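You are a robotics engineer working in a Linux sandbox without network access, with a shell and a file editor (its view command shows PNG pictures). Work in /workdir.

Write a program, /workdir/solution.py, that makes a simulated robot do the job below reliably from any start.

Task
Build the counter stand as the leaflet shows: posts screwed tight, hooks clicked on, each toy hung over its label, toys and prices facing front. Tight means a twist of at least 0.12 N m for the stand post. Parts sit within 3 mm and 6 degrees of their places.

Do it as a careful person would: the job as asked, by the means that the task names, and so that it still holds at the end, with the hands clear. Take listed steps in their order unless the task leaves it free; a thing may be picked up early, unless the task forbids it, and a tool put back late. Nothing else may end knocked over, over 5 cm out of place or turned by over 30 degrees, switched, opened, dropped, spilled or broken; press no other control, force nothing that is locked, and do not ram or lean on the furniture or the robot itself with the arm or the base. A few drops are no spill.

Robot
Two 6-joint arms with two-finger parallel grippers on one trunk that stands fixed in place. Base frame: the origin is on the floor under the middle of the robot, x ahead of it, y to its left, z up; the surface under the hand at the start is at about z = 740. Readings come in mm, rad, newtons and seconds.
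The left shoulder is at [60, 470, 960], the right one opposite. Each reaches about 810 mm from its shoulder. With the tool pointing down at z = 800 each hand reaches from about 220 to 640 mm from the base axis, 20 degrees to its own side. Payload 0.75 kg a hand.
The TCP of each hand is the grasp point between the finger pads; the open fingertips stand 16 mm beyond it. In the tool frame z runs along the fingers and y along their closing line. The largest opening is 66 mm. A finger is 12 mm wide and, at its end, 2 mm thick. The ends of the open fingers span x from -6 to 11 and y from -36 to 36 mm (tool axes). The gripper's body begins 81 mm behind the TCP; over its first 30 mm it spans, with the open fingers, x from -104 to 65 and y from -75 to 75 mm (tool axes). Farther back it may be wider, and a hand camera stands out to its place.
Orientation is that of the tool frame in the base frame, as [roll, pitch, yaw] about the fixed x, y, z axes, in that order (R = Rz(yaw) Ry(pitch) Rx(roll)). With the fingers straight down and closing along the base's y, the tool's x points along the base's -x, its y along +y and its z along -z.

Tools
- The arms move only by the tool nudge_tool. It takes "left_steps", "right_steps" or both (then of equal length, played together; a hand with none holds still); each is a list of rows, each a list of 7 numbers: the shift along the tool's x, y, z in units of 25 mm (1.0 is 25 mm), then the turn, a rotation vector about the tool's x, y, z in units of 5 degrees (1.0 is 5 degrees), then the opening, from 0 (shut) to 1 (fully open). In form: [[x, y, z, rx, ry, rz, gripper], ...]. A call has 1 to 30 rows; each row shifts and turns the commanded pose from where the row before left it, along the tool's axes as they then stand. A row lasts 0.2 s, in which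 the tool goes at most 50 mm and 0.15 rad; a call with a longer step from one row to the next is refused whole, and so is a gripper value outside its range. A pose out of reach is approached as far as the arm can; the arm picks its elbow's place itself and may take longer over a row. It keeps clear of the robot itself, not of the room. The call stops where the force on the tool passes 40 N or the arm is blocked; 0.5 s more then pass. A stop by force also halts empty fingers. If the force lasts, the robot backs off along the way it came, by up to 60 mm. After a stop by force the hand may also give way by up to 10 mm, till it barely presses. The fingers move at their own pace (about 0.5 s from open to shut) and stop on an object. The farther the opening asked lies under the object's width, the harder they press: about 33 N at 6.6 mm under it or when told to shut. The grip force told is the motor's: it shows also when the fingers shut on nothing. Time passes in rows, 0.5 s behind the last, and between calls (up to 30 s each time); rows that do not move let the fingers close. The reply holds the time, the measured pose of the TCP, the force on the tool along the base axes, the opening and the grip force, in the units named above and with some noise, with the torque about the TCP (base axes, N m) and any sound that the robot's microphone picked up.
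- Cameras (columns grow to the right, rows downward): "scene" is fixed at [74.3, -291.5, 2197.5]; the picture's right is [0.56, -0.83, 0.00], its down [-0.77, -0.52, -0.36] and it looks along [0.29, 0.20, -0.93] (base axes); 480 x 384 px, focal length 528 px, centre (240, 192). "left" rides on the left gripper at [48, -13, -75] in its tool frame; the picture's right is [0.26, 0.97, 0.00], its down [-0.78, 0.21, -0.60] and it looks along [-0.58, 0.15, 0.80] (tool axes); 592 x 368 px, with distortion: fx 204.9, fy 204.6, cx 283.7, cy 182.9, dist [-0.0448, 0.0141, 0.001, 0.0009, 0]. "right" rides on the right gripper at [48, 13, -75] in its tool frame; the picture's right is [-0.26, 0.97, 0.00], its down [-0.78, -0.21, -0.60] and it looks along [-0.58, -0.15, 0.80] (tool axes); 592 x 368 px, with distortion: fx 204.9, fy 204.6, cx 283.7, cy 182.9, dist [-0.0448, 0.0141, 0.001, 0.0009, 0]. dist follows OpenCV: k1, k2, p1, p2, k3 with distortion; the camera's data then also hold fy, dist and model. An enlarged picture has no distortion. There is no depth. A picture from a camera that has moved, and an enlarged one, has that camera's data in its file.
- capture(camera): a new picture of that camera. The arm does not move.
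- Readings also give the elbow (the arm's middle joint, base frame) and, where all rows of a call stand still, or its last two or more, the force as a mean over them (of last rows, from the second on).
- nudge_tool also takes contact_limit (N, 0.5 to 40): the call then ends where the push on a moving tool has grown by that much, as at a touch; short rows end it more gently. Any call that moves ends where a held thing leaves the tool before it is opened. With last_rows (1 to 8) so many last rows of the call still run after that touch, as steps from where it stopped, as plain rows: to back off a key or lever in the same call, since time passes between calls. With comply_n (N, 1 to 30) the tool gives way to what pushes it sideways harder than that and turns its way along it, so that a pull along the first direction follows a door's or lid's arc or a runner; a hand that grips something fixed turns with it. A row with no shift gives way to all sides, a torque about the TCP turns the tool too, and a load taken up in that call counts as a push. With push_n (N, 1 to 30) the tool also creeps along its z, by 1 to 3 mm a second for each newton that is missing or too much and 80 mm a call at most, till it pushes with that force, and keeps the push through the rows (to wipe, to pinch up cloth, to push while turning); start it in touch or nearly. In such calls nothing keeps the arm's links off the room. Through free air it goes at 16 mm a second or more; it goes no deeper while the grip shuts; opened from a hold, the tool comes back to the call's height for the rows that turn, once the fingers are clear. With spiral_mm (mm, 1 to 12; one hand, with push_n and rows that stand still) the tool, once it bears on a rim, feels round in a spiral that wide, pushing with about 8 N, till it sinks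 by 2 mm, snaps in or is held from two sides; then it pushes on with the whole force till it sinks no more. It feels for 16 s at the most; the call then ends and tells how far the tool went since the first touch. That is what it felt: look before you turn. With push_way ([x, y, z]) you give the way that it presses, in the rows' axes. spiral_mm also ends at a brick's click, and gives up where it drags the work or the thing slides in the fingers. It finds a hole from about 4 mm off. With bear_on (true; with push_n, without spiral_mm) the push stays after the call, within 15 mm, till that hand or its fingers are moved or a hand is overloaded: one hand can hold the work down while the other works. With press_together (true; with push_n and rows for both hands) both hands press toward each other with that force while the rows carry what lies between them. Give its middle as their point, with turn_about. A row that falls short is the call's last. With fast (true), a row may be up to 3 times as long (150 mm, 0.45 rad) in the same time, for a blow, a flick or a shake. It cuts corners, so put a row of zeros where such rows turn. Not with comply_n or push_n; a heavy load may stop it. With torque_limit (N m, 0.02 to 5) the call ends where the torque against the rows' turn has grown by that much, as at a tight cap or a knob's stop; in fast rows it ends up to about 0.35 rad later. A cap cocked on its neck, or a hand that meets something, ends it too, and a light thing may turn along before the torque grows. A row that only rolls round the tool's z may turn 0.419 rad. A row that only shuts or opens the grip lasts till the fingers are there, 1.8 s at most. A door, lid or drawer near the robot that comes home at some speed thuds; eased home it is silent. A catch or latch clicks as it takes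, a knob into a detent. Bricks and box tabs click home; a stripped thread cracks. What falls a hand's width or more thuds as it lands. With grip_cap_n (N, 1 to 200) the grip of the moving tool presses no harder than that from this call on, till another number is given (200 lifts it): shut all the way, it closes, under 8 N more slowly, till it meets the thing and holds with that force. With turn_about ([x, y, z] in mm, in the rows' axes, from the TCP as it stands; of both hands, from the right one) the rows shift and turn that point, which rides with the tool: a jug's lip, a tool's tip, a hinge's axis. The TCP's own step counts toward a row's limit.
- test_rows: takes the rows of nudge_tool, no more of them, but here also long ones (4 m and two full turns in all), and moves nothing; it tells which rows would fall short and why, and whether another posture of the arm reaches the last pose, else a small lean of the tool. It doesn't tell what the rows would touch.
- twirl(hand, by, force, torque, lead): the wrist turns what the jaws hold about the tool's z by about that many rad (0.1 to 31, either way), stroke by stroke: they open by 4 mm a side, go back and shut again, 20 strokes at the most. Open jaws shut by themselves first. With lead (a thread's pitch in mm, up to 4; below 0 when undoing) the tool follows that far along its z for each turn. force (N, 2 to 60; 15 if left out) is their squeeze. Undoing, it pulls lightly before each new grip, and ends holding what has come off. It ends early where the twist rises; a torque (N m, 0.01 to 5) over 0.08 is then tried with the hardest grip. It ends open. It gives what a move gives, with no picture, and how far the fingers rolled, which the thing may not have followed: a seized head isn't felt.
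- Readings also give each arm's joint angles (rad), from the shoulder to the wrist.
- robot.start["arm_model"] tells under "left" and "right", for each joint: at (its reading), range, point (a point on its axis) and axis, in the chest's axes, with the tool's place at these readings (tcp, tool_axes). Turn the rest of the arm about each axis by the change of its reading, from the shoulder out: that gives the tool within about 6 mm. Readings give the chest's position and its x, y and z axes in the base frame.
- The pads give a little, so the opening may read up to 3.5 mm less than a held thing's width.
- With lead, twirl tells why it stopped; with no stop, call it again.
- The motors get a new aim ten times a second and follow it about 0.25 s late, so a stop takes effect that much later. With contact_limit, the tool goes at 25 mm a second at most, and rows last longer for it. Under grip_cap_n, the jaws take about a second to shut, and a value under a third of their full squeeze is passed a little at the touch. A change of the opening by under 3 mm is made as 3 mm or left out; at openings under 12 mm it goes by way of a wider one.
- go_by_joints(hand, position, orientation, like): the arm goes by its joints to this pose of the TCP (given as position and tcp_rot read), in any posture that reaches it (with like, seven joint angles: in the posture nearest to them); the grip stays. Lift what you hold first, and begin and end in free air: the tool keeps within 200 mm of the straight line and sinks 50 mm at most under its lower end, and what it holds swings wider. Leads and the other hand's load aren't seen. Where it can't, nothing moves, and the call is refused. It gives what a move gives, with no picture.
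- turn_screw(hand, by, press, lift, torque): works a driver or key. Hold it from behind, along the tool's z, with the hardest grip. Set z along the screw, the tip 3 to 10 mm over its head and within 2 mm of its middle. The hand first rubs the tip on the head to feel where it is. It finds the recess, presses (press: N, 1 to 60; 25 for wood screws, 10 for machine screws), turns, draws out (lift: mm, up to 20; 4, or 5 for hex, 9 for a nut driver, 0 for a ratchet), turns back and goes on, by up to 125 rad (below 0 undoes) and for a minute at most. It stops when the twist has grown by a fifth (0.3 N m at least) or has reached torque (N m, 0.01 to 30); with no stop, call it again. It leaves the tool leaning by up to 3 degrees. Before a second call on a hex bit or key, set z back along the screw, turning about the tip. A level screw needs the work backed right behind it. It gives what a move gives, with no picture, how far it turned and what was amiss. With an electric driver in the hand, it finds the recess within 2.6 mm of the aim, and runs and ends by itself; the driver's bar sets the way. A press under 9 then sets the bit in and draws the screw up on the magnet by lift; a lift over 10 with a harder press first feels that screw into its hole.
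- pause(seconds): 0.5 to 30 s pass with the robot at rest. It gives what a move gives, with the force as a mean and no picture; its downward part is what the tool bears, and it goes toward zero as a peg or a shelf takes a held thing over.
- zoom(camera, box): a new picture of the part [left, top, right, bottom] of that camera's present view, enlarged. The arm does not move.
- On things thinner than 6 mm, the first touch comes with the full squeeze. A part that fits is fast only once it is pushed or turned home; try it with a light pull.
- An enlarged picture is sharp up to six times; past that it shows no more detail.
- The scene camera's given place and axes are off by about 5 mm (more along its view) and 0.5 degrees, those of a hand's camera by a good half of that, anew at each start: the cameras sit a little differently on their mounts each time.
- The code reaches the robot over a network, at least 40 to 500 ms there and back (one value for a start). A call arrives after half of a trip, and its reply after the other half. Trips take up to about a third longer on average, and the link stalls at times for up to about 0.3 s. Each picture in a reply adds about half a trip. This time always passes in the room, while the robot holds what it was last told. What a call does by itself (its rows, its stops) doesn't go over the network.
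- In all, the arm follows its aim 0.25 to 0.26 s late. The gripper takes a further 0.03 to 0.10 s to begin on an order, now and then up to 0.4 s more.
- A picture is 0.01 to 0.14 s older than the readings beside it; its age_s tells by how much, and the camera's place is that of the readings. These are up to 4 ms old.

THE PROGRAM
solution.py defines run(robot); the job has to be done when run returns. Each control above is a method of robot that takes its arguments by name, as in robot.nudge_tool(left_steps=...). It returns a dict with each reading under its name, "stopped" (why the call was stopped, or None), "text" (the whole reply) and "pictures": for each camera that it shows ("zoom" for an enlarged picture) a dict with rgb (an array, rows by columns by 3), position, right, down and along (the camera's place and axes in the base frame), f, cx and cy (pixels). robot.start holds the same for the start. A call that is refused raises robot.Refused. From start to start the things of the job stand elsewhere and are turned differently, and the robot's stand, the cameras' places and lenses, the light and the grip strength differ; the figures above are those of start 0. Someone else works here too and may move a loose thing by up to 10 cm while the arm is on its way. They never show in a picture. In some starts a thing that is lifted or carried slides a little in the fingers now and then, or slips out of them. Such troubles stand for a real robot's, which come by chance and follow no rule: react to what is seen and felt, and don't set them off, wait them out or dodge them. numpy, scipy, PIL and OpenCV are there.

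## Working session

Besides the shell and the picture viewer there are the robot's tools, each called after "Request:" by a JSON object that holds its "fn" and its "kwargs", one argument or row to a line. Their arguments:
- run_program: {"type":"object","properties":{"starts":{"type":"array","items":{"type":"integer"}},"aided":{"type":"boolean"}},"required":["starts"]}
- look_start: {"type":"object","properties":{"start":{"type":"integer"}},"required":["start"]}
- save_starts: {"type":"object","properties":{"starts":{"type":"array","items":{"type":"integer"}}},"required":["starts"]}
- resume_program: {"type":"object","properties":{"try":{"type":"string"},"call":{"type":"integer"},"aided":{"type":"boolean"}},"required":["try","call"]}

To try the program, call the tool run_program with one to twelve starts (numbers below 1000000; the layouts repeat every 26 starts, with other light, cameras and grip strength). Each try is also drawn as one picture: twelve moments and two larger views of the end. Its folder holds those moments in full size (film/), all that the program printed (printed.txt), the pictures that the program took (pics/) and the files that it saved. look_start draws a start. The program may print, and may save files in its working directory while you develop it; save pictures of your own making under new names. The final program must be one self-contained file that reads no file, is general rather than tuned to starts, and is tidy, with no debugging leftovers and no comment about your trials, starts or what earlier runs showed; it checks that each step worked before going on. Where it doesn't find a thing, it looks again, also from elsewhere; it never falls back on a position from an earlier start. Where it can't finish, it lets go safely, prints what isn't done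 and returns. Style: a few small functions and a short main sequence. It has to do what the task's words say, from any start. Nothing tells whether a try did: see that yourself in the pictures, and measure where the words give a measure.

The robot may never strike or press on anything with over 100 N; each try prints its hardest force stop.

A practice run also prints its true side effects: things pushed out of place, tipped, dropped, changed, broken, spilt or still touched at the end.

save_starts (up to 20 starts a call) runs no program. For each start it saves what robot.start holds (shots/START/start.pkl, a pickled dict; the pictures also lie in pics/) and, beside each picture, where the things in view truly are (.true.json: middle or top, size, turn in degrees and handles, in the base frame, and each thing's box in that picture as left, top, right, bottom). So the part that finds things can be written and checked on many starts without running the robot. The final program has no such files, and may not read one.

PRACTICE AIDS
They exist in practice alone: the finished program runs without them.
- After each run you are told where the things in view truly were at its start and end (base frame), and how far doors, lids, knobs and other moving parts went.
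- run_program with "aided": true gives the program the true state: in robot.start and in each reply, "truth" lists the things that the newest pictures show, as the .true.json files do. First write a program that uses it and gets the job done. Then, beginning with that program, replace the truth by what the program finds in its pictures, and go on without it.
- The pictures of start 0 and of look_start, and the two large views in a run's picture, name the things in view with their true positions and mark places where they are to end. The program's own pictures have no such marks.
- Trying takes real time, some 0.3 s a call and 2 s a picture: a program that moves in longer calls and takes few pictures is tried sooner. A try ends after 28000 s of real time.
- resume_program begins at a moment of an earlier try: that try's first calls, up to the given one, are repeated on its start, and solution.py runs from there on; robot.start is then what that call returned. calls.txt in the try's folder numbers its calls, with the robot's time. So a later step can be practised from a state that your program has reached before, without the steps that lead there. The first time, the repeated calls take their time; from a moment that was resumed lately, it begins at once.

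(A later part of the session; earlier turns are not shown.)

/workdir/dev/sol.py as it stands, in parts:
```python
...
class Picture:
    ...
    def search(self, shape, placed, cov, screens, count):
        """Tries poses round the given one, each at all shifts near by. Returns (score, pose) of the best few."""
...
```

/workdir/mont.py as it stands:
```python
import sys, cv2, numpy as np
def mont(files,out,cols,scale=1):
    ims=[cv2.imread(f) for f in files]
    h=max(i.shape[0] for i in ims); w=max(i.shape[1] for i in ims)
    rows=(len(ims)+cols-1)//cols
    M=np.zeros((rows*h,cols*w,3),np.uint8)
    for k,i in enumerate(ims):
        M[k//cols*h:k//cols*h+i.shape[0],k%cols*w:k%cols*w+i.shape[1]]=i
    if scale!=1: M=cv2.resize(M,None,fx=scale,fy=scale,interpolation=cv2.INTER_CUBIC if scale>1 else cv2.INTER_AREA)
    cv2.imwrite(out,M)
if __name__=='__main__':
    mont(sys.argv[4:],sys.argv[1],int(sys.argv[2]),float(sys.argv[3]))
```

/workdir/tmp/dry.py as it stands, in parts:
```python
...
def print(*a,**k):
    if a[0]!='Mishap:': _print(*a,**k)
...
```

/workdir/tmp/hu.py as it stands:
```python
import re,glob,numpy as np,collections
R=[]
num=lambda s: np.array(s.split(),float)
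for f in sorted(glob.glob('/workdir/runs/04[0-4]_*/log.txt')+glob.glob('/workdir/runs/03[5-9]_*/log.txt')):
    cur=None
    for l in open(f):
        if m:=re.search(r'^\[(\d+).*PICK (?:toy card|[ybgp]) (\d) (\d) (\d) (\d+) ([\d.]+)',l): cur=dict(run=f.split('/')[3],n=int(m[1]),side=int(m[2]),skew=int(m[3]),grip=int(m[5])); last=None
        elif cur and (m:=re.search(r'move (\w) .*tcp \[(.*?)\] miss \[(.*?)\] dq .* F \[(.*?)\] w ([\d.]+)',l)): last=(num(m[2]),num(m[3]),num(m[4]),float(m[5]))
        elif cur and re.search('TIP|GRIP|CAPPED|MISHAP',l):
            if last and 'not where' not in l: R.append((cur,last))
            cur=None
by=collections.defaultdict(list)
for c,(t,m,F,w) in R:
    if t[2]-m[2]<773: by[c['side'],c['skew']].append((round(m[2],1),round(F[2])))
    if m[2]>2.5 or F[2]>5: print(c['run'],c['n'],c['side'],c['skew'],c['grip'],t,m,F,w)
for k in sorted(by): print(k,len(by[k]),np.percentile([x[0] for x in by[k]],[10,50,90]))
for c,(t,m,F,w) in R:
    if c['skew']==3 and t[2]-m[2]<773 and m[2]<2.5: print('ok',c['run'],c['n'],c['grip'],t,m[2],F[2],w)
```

```bash
cd /workdir; python mont.py tmp/m.png 3 0.75 runs/043_start100/fits/{1059,1060,1096}_*.jpg runs/043_start90/fits/1049_*.jpg runs/043_start97/fits/1086_*.jpg runs/043_start100/fits/1173_*.jpg; cat >> tmp/hu.py <<'EOF'
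for c,(t,m,F,w) in R:
    if c['skew']==3 and t[2]-m[2]<773 and m[2]<2.5: print('ok',c['run'],c['n'],c['grip'],t,m[2],F[2],w)
EOF
python tmp/hu.py | grep ^ok
```

```text
ok 043_start73 1201 124 [277.6 247.9 765.7] 0.1 -2.0 24.1
ok 043_start85 1576 72 [649.5 178.  767.9] -0.2 1.0 24.6
ok 043_start85 1679 9 [557.3 551.1 768. ] 0.1 0.2 24.2
ok 043_start90 1078 82 [599.9 637.1 768. ] -0.9 -0.1 24.0
ok 043_start90 1209 41 [679.4 471.7 769.1] 0.6 0.6 24.2
ok 043_start91 924 9 [356.3 606.6 765.8] 0.8 -0.8 24.5
ok 043_start97 965 33 [432.4 507.  768. ] 0.4 -1.0 24.3
ok 044_start2635 108 17 [632.4 559.2 768.7] 0.7 0.0 24.0
ok 044_start2638 63 49 [398.1 277.1 767.9] 0.7 -0.5 23.9
ok 044_start2638 84 33 [270.5 555.2 766.6] 0.6 4.1 23.9
ok 044_start2645 106 7 [287.1 543.4 768.2] 0.1 -0.6 23.8
ok 044_start2647 110 45 [585.2 466.5 768.5] 1.0 -1.2 24.8
ok 044_start2661 109 49 [583.5 536.3 767.6] 0.1 -0.3 24.0
ok 044_start2664 63 49 [399.8 279.2 765.6] -1.3 -0.8 24.7
ok 044_start2664 86 33 [273.1 557.7 766.5] 0.3 4.0 24.0
```

View /workdir/tmp/m.png

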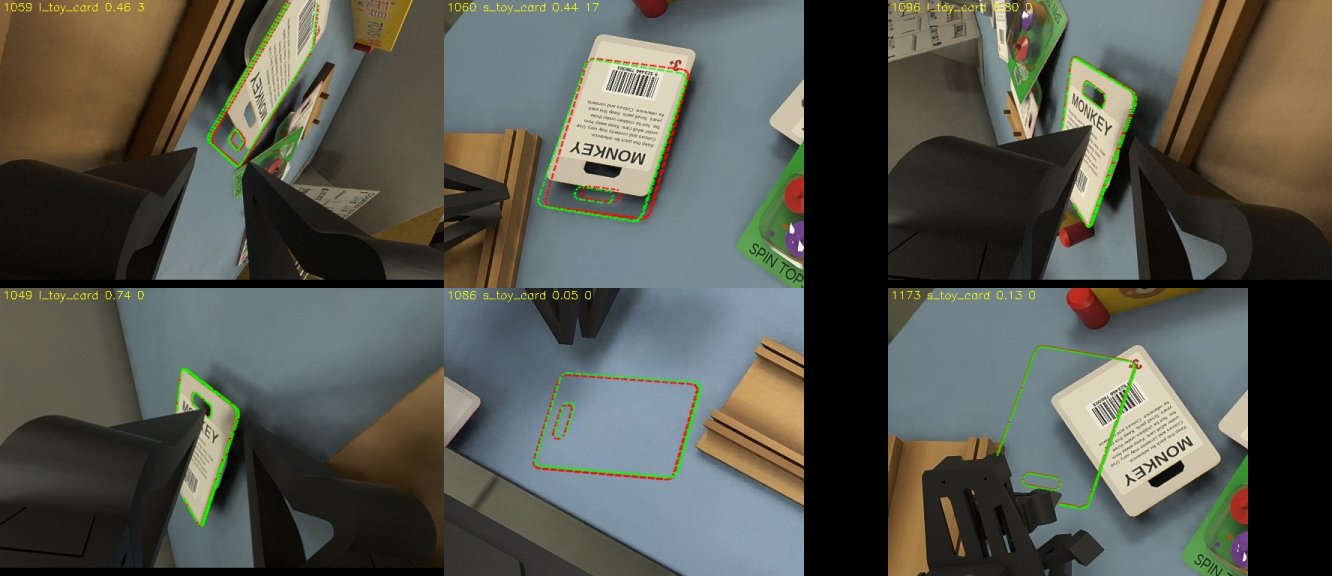

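```bash
cd /workdir && ./lg 043_start100 'rack (ok|FAIL)|CONFIRM rack' 130 0 1110 | awk '$1>150 || /CONFIRM/' ; ./lg 043_start90 'rack (ok|FAIL)|CONFIRM rack' 130 0 1062 | awk '$1>170 || /CONFIRM/'; cat tmp/h.py
```

```text
81 CONFIRM rack True [630.36 394.61 753]
87 CONFIRM rack True [554.64 -264.69 760.76]
92 CONFIRM rack True [382.31 375.99 750.01]
316 fit s_rack ok 0.95 sur 0.5 inno [0.1 0.1 -1 0 0.1 -0.1] at [630.8 395.5 753]
317 fit s_rack ok 0.81 sur 0.6 inno [1.3 2.3 0.6 -0.2 0 -0.3] at [558.3 -265.4 760.8]
318 fit s_rack FAIL 0.05 sur 3.4 inno [2.7 -13 0 0 0 -0.9] at [381.9 376.6 750]
1067 fit s_rack ok 0.89 sur 0.7 inno [1.9 1.2 -0.4 0.2 0 -0.3] at [629.3 397.3 753]
1068 fit s_rack ok 0.83 sur 1.7 inno [2 1.3 0.2 -0.3 0 -1.1] at [558.7 -266.7 760.8]
1069 fit s_rack FAIL 0.05 sur 0.0 inno [0.6 -0.7 0 0 0 0.1] at [381.5 376.7 750]
1104 fit s_rack ok 0.89 sur 0.6 inno [0.1 -0.1 -0.4 0.1 0.1 0] at [629.3 397.2 753]
1105 fit s_rack ok 0.84 sur 1.2 inno [0.1 0 0.1 -0.3 0 0] at [558.7 -266.8 760.8]
1106 fit s_rack FAIL 0.22 sur 38.9 inno [-6.3 -79.1 0 0 0 -1.9] at [381.6 376.6 750]
78 CONFIRM rack True [485.39 -321.95 753.01]
83 CONFIRM rack True [232.68 418.93 760.76]
142 CONFIRM rack True [245.15 395.57 750]
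676 fit s_rack ok 0.51 sur 14.1 inno [27 -6.7 -0.1 0 0 -0.7] at [493.5 -295.3 753]
677 fit s_rack ok 0.59 sur 5.3 inno [-16.5 -4.6 -0.1 0 0 0] at [238.6 402.8 760.8]
678 fit s_rack ok 0.60 sur 0.2 inno [-0.4 -0.3 -0.2 -0.1 0 -0.1] at [245.7 394.6 750]
917 fit s_rack FAIL 0.45 sur 0.5 inno [-1.2 -0.4 0 0 0 1.3] at [492.4 -295.3 753.1]
918 fit s_rack ok 0.64 sur 0.1 inno [-2.4 0.1 0 0 0 0] at [238.6 400.9 760.8]
919 fit s_rack ok 0.62 sur 0.2 inno [-0.1 -0.1 -0.2 -0.1 0 0.1] at [245.6 394.9 750]
1058 fit s_rack ok 0.64 sur 9.7 inno [32.1 -0.8 -0.1 0 0 1] at [491.3 -263 753.1]
1059 fit s_rack ok 0.70 sur 0.4 inno [0 4.6 0 0 0 0] at [233.8 401 760.8]
1060 fit s_rack ok 0.64 sur 0.2 inno [0.1 0.2 -0.1 -0.1 0 0.1] at [245.2 395.3 750]
import sys; sys.path.insert(0,'/workdir')
exec(open('/workdir/dev/sol.py').read()); exec(open('/workdir/dev/dbg.py').read()); exec(open('/workdir/dev/x.py').read())
import glob
def note(*a): print(*a)
def sheet(ims, cols, name):
    h=max(i.shape[0] for i in ims); w=max(i.shape[1] for i in ims); rows=-(-len(ims)//cols)
    S=np.zeros((rows*h,cols*w,3),'u1')
    for k,i in enumerate(ims): S[k//cols*h:k//cols*h+i.shape[0],k%cols*w:k%cols*w+i.shape[1]]=i if i.ndim==3 else i[...,None]
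    cv2.imwrite(name,S)
def topdown(w, extra=(), k=0.5):
    im=np.full((int(750*k),int(1400*k),3),255,'u1')
    def dr(shape,T,col):
        E=apply(T,np.vstack(shape.ends)); U=(np.c_[760-E[:,1],930-E[:,0]]*k).round().astype(int).reshape(-1,2,2)
        cv2.polylines(im,list(U),False,col,1,cv2.LINE_AA)
    for s,T in extra: dr(s,T,(0,180,0))
    for b in w.bodies:
        if b.known: dr(b.shape,b.pose,(0,0,200) if b is w.base else (0,0,0))
    return cv2.rectangle(im,(0,0),im.shape[1::-1],(200,0,0))
```

View /workdir/runs/043_start100/film.png

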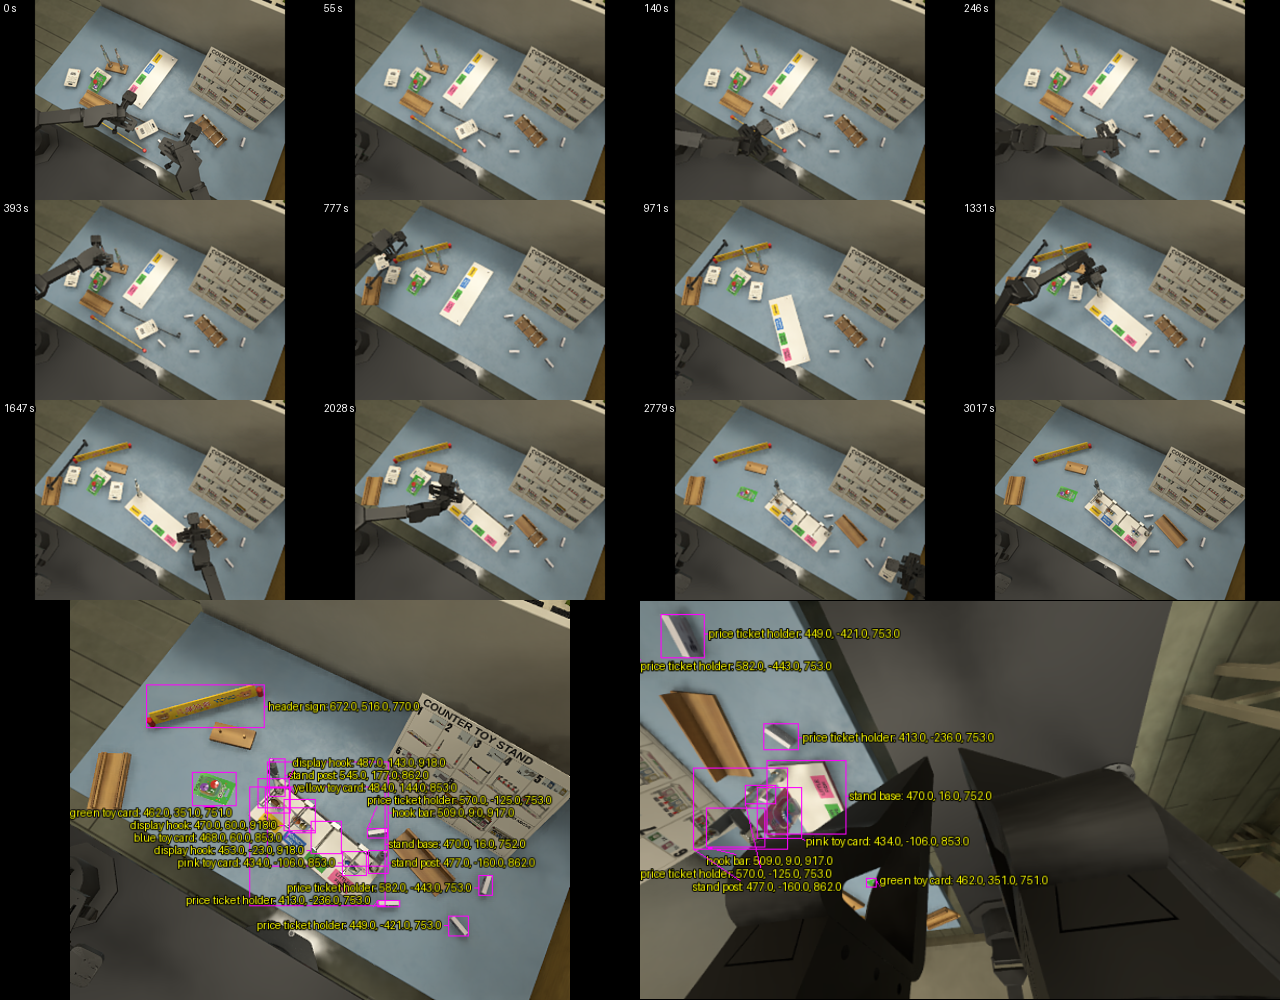

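```bash
cd /workdir && cat > tmp/bar_stats.py <<'EOF'
import re,glob,sys
for f in sorted(sum((glob.glob('/workdir/runs/%s_*/log.txt'%a) for a in sys.argv[1:]),[])):
    out=[]; on=False; fit=False
    for l in open(f):
        if m:=re.search(r'(PICK|HANDOVER) bar .*\[([^\]]*)\] \[([^\]]*)\]$',l):
            p=[round(float(x)) for x in m[2].split()]; out.append('%s%d'%(m[1][0],p[0])); on=True
        elif m:=re.search(r'GRIP bar ([\d.]+) ([\d.]+) ([\d.]+)',l): out.append('w%.0f/%.0f'%(float(m[2]),float(m[3]))); fit=True
        elif fit and (m:=re.search(r'fit \w_bar (ok|FAIL) .*inno \[([^\]]*)\]',l)):
            v=[float(x) for x in m[2].split()]; out.append('(%s)'%('X' if m[1]=='FAIL' else '%.0f'%max(map(abs,v[3:])))); fit=False
        elif on and 'DOWN bar' in l: out.append('DOWN')
        elif on and 'MISHAP' in l: out.append('!'+l.split('MISHAP')[1][:24])
        elif on and re.search('INSTALL (hook|post)|TOW ',l): on=False
    s=int(f.split('start')[1].split('/')[0]); print(f.split('/')[3][1:].replace('_start',':'),'L%d'%(s%26),' '.join(out)[:170])
EOF
python tmp/bar_stats.py 039 040 041 042 043
```

```text
39:53 L1 P-6 w4/33 H46 (1) w22/33 (0) ! the right hand is held  ! the right hand is held  ! the right hand is held  ! the bar does not show i P86 ! the bar is not where it P-91 ! 
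39:54 L2 P-172 w20/33 H-4 (10) w21/34 (5) ! the left hand is held u ! the base is not where i ! the base is not where i ! the bar does not show i P-91 ! no hand gets at the bar P-
39:55 L3 
39:56 L4 P2 w4/33 (2) H-38 w21/33 (2) ! the left hand is held u ! stopped in row 6 (left  P-172 w0/26 ! the fingers missed the  (X) P20 w0/23 ! the fingers missed the  (X) P-4 ! t
39:59 L7 P-42 w4/32 H4 (2) w22/32 (3) ! the bar jams [21.7, 65. ! the left hand is held u ! the bar does not show i P-91 ! no hand gets at the bar P-91 ! no hand gets at the bar !
39:61 L9 P-46 w4/31 H1 (3) w22/31 (2) ! the right hand is held  ! the bar does not show i P38 ! the bar is not where it P-172 ! the bar is not where it P-91 ! no hand gets at the 
39:66 L14 P-42 w4/33 H4 (2) w22/33 (0)
39:70 L18 P2 w4/32 (2)
39:72 L20 P-46 w4/33 H1 (4) w22/33 (0) ! the right hand is held  ! the right hand is held  ! the bar does not show i P-91 ! no hand gets at the bar P-91 ! no hand gets at the bar P
39:76 L24 P-2 w4/32 (2) ! the bar jams [3.5, 65.9
40:38 L12 P-4 w4/33 DOWN (0)
40:39 L13 
40:41 L15 P4 w4/33 H43 (1) w22/33 (4)
40:43 L17 P-4 w4/28 ! there is no room to put ! there is no room to put DOWN (0) ! no hand gets at the hoo ! no hand gets at the hoo P0 w4/29 ! there is no room to put DOWN (1) ! n
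40:45 L19 P-6 w4/23 DOWN (9) P91 w5/23 H-6 (12) w4/23 (0)
40:48 L22 P-48 w4/33 DOWN (1) ! the toy card is not whe P-91 ! the bar is not where it P-91 w4/33 H2 (4) w4/33 (1)
40:52 L0 P-6 w4/33 DOWN (1) P0 w4/33 H43 (1) w22/33 (1)
40:57 L5 P-46 w4/28 H1 (1) w22/28 (4)
40:58 L6 P-46 w4/23 H1 (2) w22/23 (1)
40:60 L8 P-6 w4/33 H49 (2) w22/33 (1)
40:62 L10 P-46 w4/33 H1 (9) w21/33 (6)
40:81 L3 P-6 w4/33 ! stopped in row 8 (left  (0) P-91 ! no hand gets at the bar P-91 ! no hand gets at the bar P-91 ! no hand gets at the bar P-91 ! no hand gets at the bar P-91 !
41:38 L12 
41:43 L17 P-4 w4/29 ! there is no room to put ! there is no room to put DOWN (1) P4 w4/29 ! there is no room to put DOWN (0)
41:45 L19 P-6 w4/24 DOWN (1)
41:48 L22 P-6 w4/33 DOWN (1)
41:52 L0 P-6 w4/33 DOWN (1)
42:107 L3 P-6 w4/25 (1)
42:42 L16 P22 w4/33 H-46 (1) w22/33 (1)
42:47 L21 P42 w4/27 H-1 (1) w21/27 (1)
42:49 L23 P-46 w4/33 H1 (1) w22/33 (1)
42:51 L25 P-2 w4/32 (2)
42:63 L11 P-6 w4/33 (1)
42:64 L12 P-48 w4/24 H4 (1) w22/24 (0)
42:65 L13 P48 w4/33 H4 (2) w22/33 (1)
42:69 L17 P-4 w4/33 ! there is no room to put ! there is no room to put DOWN (0) ! there is no room to put P24 w4/33 DOWN (0) P48 w4/33 H-20 (2) w4/33 (2)
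42:71 L19 
42:74 L22 P-6 ! the bar is not where it P-4 w22/31 ! there is no room to put DOWN (5) P4 ! the bar is not where it P-172 w20/31 DOWN ! stopped in row 10 (righ (1) P-172 w20/31 H-2 
42:78 L0 P-2 w4/33 DOWN (2) P-2 w4/33 H43 (1) w22/33 (0)
43:100 L22 P-88 w4/33 DOWN (2) P-4 w4/33 H43 (2) w22/33 (2)
43:73 L21 P48 w4/32 H-1 (1) w22/33 (1)
43:77 L25 P-2 w4/25 (2)
43:79 L1 P-6 w4/26 H46 (12) w21/26 (X) H-7 DOWN ! the bar does not show i P48 w4/26 H-1 (26) H-1 w22/26 (4) ! the bar jams [22.1, 65. ! the bar does not sit in P-91 ! no hand gets
43:80 L2 P-172 w20/32 H-4 ! stopped in row 15 (righ (3) P-91 ! no hand gets at the bar P-91 ! no hand gets at the bar P-91 ! no hand gets at the bar P-91 ! no hand gets at the bar
43:82 L4 P20 w4/28 (3)
43:85 L7 P-42 w4/24 H4 (3) w22/24 (1)
43:87 L9 P-48 w4/26 H7 (2) w22/26 (1)
43:90 L12 P-6 w4/26 (2)
43:91 L13 P48 w4/33 H4 (4) w22/33 (2)
43:92 L14 
43:97 L19 P-6 w4/31 DOWN (0) P2 w4/31 (2)
```

```bash
cd /workdir && ./lg 043_start85 'SWING|FELT|MISHAP' 70 300 1440 | sed -E 's/^[0-9]+ FELT [0-9]+ ([0-9.]+) ([-0-9.]+) ([0-9]+).*/\1,\2/' | tr '\n' ' ' | cut -c1-2600; echo; ./lg 043_start85 'move r' 150 600 632 | sed -E 's/ dq \[[^]]*\]//'
```

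```text
19.2,0.04 19.2,0.16 19.2,-0.1 19.2,0.13 19.2,-0.12 19.0,-0.14 19.2,-0.11 19.0,-0.11 19.0,0.07 19.2,-0.08 19.2,0.14 19.2,-0.04 19.0,0.18 19.0,-0.13 19.0,-0.12 19.2,0.1 19.2,-0.11 19.2,-0.13 432 SWING 20 29 right [137.] -90 19.2,-0.02 19.0,-0.01 19.2,-0.05 19.2,0.12 19.0,0.1 19.2,-0.11 14.9,-0.01 19.2,0.12 19.2,0.03 19.2,-0.03 19.2,-0.06 19.2,-0.12 19.2,0.07 19.2,-0.14 19.2,-0.06 19.2,-0.05 19.2,0.1 19.2,-0.08 19.2,0.03 19.2,0.16 19.0,-0.11 19.0,-0.05 19.0,-0.13 19.2,-0.09 19.0,-0.13 19.2,0.17 19.2,-0.09 609 SWING 28 12 right [33.] -89 26.1,0.17 25.8,0.06 25.4,0.26 26.2,0.19 26.2,0.08 26.1,0.16 26.2,0.2 26.6,-0.04 25.9,0.15 26.2,-0.01 26.2,0.08 25.6,0.17 25.9,0.13 25.8,0.08 26.1,0.14 25.6,0.2 26.4,0.16 25.8,0.02 25.4,0.25 25.6,0.23 732 MISHAP the fingers lose the post [33.0, 36.6] 737 SWING 20 29 right [137.] -90 19.2,0.19 19.2,0.05 19.2,0.05 19.2,0.01 19.2,0.0 19.2,0.06 19.2,-0.04 19.2,0.17 19.2,-0.04 19.2,-0.1 19.0,-0.08 19.2,-0.09 19.2,0.07 19.2,-0.01 19.0,0.06 19.0,-0.1 19.2,-0.19 19.2,0.01 19.0,0.02 18.9,-0.02 867 SWING 28 12 right [33.] -90 27.5,0.05 26.7,0.16 27.5,0.08 26.2,0.1 26.4,0.05 25.8,0.14 26.6,0.0 25.6,0.13 25.9,-0.04 25.9,0.07 25.8,0.12 25.6,-0.01 25.6,0.14 25.9,0.13 25.9,0.0 25.9,0.13 26.2,0.0 25.9,0.13 25.8,0.17 25.9,0.09 995 MISHAP the fingers lose the post [33.0, 37.0] 1000 SWING 20 30 right [137.] -90 19.2,0.05 19.2,0.09 19.2,0.05 19.2,0.07 19.2,0.11 19.2,0.06 19.2,0.12 1058 SWING 28 12 right [33.] -90 27.5,0.03 26.2,0.12 26.6,0.06 26.2,0.02 26.9,0.12 25.8,0.14 26.9,-0.14 26.2,0.08 25.8,0.1 26.2,0.07 25.9,0.06 26.2,0.07 26.1,0.12 25.6,0.18 26.2,0.1 26.1,0.09 26.1,0.04 25.4,0.15 26.1,0.1 26.6,-0.04 1180 MISHAP the fingers lose the post [33.0, 37.4] 1185 SWING 20 31 right [137.] -92 19.0,0.09 19.0,0.1 19.0,0.13 19.0,0.06 19.0,0.11 19.0,0.07 19.0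,0.15 1393 MISHAP stopped in row 8 (right hand): the held thing left the too 

600 move r 4 3.5s tcp [522.8 -114.3 876.2] miss [-0.8 0.7 -1.2] F [-1.2 0.1 -3.2] w 19.2
603 move r 4 3.0s tcp [523.7 -116 876.7] miss [0 -1 -0.8] F [-0.5 -1.3 -0.2] w 33.3
605 move r 4 3.4s tcp [522.4 -114.5 876.1] miss [-1.3 0.5 -1.3] F [-1.7 -0.2 -1] w 19.2
608 move r 4 3.0s tcp [524.1 -114 878.9] miss [0.3 1 1.5] F [0.3 1.4 0.3] w 33.3
609 move r 6 2.2s tcp [506.2 -139.3 911.5] miss [1.2 -3.4 -1.7] F [-2.6 -2.1 -0.6] w 33.3
611 move r 3 5.2s tcp [485.4 -130.8 799.1] miss [-0.1 1.9 -0.7] F [-1.1 -0.1 -0.8] w 37.1
613 move r 4 2.2s tcp [503.7 -118.2 786.1] miss [-1.3 5.7 2.2] F [-0.3 -0.3 0.5] w 37.1
614 move r 2 1.6s tcp [503.3 -120.9 784.1] miss [-1.6 3 0.2] F [-0.7 0.1 -0.3] w 37.1
615 move r 2 1.6s tcp [506.7 -120.9 787.2] miss [1.7 3.1 3.3] F [0.9 0.9 -1.3] w 37.1
616 move r 2 1.6s tcp [504.5 -123 784.5] miss [-0.5 0.9 0.5] F [0.1 -0.3 0.1] w 37.1
618 move r 3 2.0s tcp [519.2 -116.7 773.4] miss [1 1.1 0.1] F [-0.4 0 -1.6] w 37.1
619 move r 6 2.7s tcp [516.7 -111.8 775.2] miss [-0.9 3.7 2.2] F [0.9 0.1 0.2] w 37.1
620 move r 2 1.5s tcp [517.3 -111.5 775.7] miss [-0.4 4 2.4] F [-0.2 -0.5 0.1] w 37.1
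621 move r 2 1.6s tcp [516 -113.7 773.9] miss [-1.6 1.8 0.5] F [0 -0.2 -0.6] w 37.1
622 move r 2 1.6s tcp [516.8 -113.4 774.5] miss [-0.8 2.1 1.1] F [0 1.1 -0.2] w 37.1
623 move r 2 1.6s tcp [518 -113.9 773.8] miss [0.3 1.6 0.5] F [2.3 2.6 -0.3] w 37.1
625 move r 4 2.3s tcp [520.7 -114.9 773.6] miss [2.8 -1.1 0.3] F [4.8 2.3 -3.3] w 26.1
628 move r 4 2.5s tcp [515.4 -113 771.7] miss [-1.6 2.3 -1.6] F [1.2 0.8 -1.7] w 37.1
629 move r 2 1.6s tcp [514.5 -114.4 772.4] miss [-2.4 0.9 -1] F [-0.7 -1 1] w 37.1
630 move r 2 1.6s tcp [517.6 -115.1 774] miss [0.6 0.2 0.6] F [0.4 -0.6 -0.3] w 37.1
632 move r 4 2.4s tcp [520.9 -115 773.9] miss [3.7 -1.5 0.6] F [6.1 2.5 -0.2] w 25.8
```

```bash
cd /workdir; wc -l src/*; cat src/00_head* src/10_geo*
```

```text
    31 src/00_head.py
    67 src/10_geometry.py
   156 src/20_shapes.py
   101 src/30_belief.py
   191 src/40_vision.py
    56 src/45_print.py
   378 src/50_arm.py
   132 src/60_world.py
   225 src/65_survey.py
   162 src/70_kinds.py
   379 src/80_handling.py
   103 src/85_fastening.py
   166 src/87_towing.py
   102 src/90_main.py
  2249 total
"""Builds the counter toy stand of the leaflet with two soft arms.

All places (the arms' links, the cameras, the parts) are frames of one Kalman filter, which is fed by fitting the
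parts' known outlines to enlarged pictures. Each part is found, picked, handed over if need be, set into its place
and looked at again. Lengths are in mm and angles in rad; a part's front is its -y and its top its +z.
"""
import contextlib
import functools
import itertools
from dataclasses import dataclass

import cv2
import numpy as np
from numpy.lib.stride_tricks import sliding_window_view
from numpy.linalg import inv, norm
from scipy.optimize import linear_sum_assignment
from scipy.spatial import ConvexHull
from scipy.spatial.transform import Rotation

DEG = np.pi / 180
X, Y, Z = np.eye(3)
TABLE = 740.0
RANDOM = np.random.default_rng(0)


class Mishap(Exception):
    """A step did not go as it should."""


class NoWay(Mishap):
    """A move cannot be planned, so nothing has moved."""
# ------------------------------------------------------------------------------------------------------- geometry

def unit(vector):
    vector = np.asarray(vector, float)
    return vector / (norm(vector, axis=-1, keepdims=True) + 1e-12)


def pose(place=(0, 0, 0), turn=(0, 0, 0)):
    """Rigid transform from a shift and a rotation vector. Like the functions below, it also takes stacks."""
    place, turn = np.broadcast_arrays(place, turn)
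    result = np.zeros(place.shape[:-1] + (4, 4))
    result[..., :3, :3] = Rotation.from_rotvec(1.0 * turn.reshape(-1, 3)).as_matrix().reshape(place.shape + (3,))
    result[..., :3, 3], result[..., 3, 3] = place, 1
    return result


def facing(place, z, y):
    """The pose at `place` that has the given z axis, and its y axis as near to `y` as can be."""
    z, x = unit(z), unit(np.cross(y, z))
    top = np.stack(np.broadcast_arrays(x, np.cross(z, x), z, place), -1)
    return np.concatenate([top, 0 * top[..., :1, :] + [0, 0, 0, 1]], -2)


def screw(motion):
    """The pose that a twist (three shifts, three turns) leads to."""
    half = pose(turn=motion[..., 3:] / 2)
    return half @ pose(motion[..., :3], motion[..., 3:] / 2)


def turn_of(transform):
    return Rotation.from_matrix(transform[..., :3, :3]).as_rotvec()


def twist_of(transform):
    turn = turn_of(transform)
    return np.concatenate([Rotation.from_rotvec(-turn / 2).apply(transform[..., :3, 3]), turn], -1)


def apply(transform, points):
    moved = np.atleast_2d(points) @ transform[..., :3, :3].swapaxes(-1, -2) + transform[..., None, :3, 3]
    return moved[..., 0, :] if np.ndim(points) == 1 else moved


def adjoint(transform):
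    """The matrix that takes twists from the transform's inner axes to its outer ones."""
    x, y, z = transform[:3, 3]
    result = np.zeros((6, 6))
    result[:3, :3] = result[3:, 3:] = transform[:3, :3]
    result[:3, 3:] = np.array([[0, -z, y], [z, 0, -x], [-y, x, 0]]) @ transform[:3, :3]
    return result


def line(start, end, step):
    """Poses along the straight line from one pose to another, both included, about `step` mm apart."""
    shift, turn = end[:3, 3] - start[:3, 3], turn_of(inv(start) @ end)
    part = np.linspace(0, 1, 2 + int(max(norm(shift), 330 * norm(turn)) / step))[:, None]
    return pose(part * shift) @ start @ pose(turn=part * turn)


def compass(count):
    """Level unit vectors all round."""
    return apply(pose(turn=np.arange(count)[:, None] * 2 * np.pi / count * Z), X)


def scatter(shift, turn):
    """Covariance of a twist, from standard deviations in mm and in degrees."""
    return np.diag(np.r_[np.ones(3) * shift, np.ones(3) * turn * DEG] ** 2)
```

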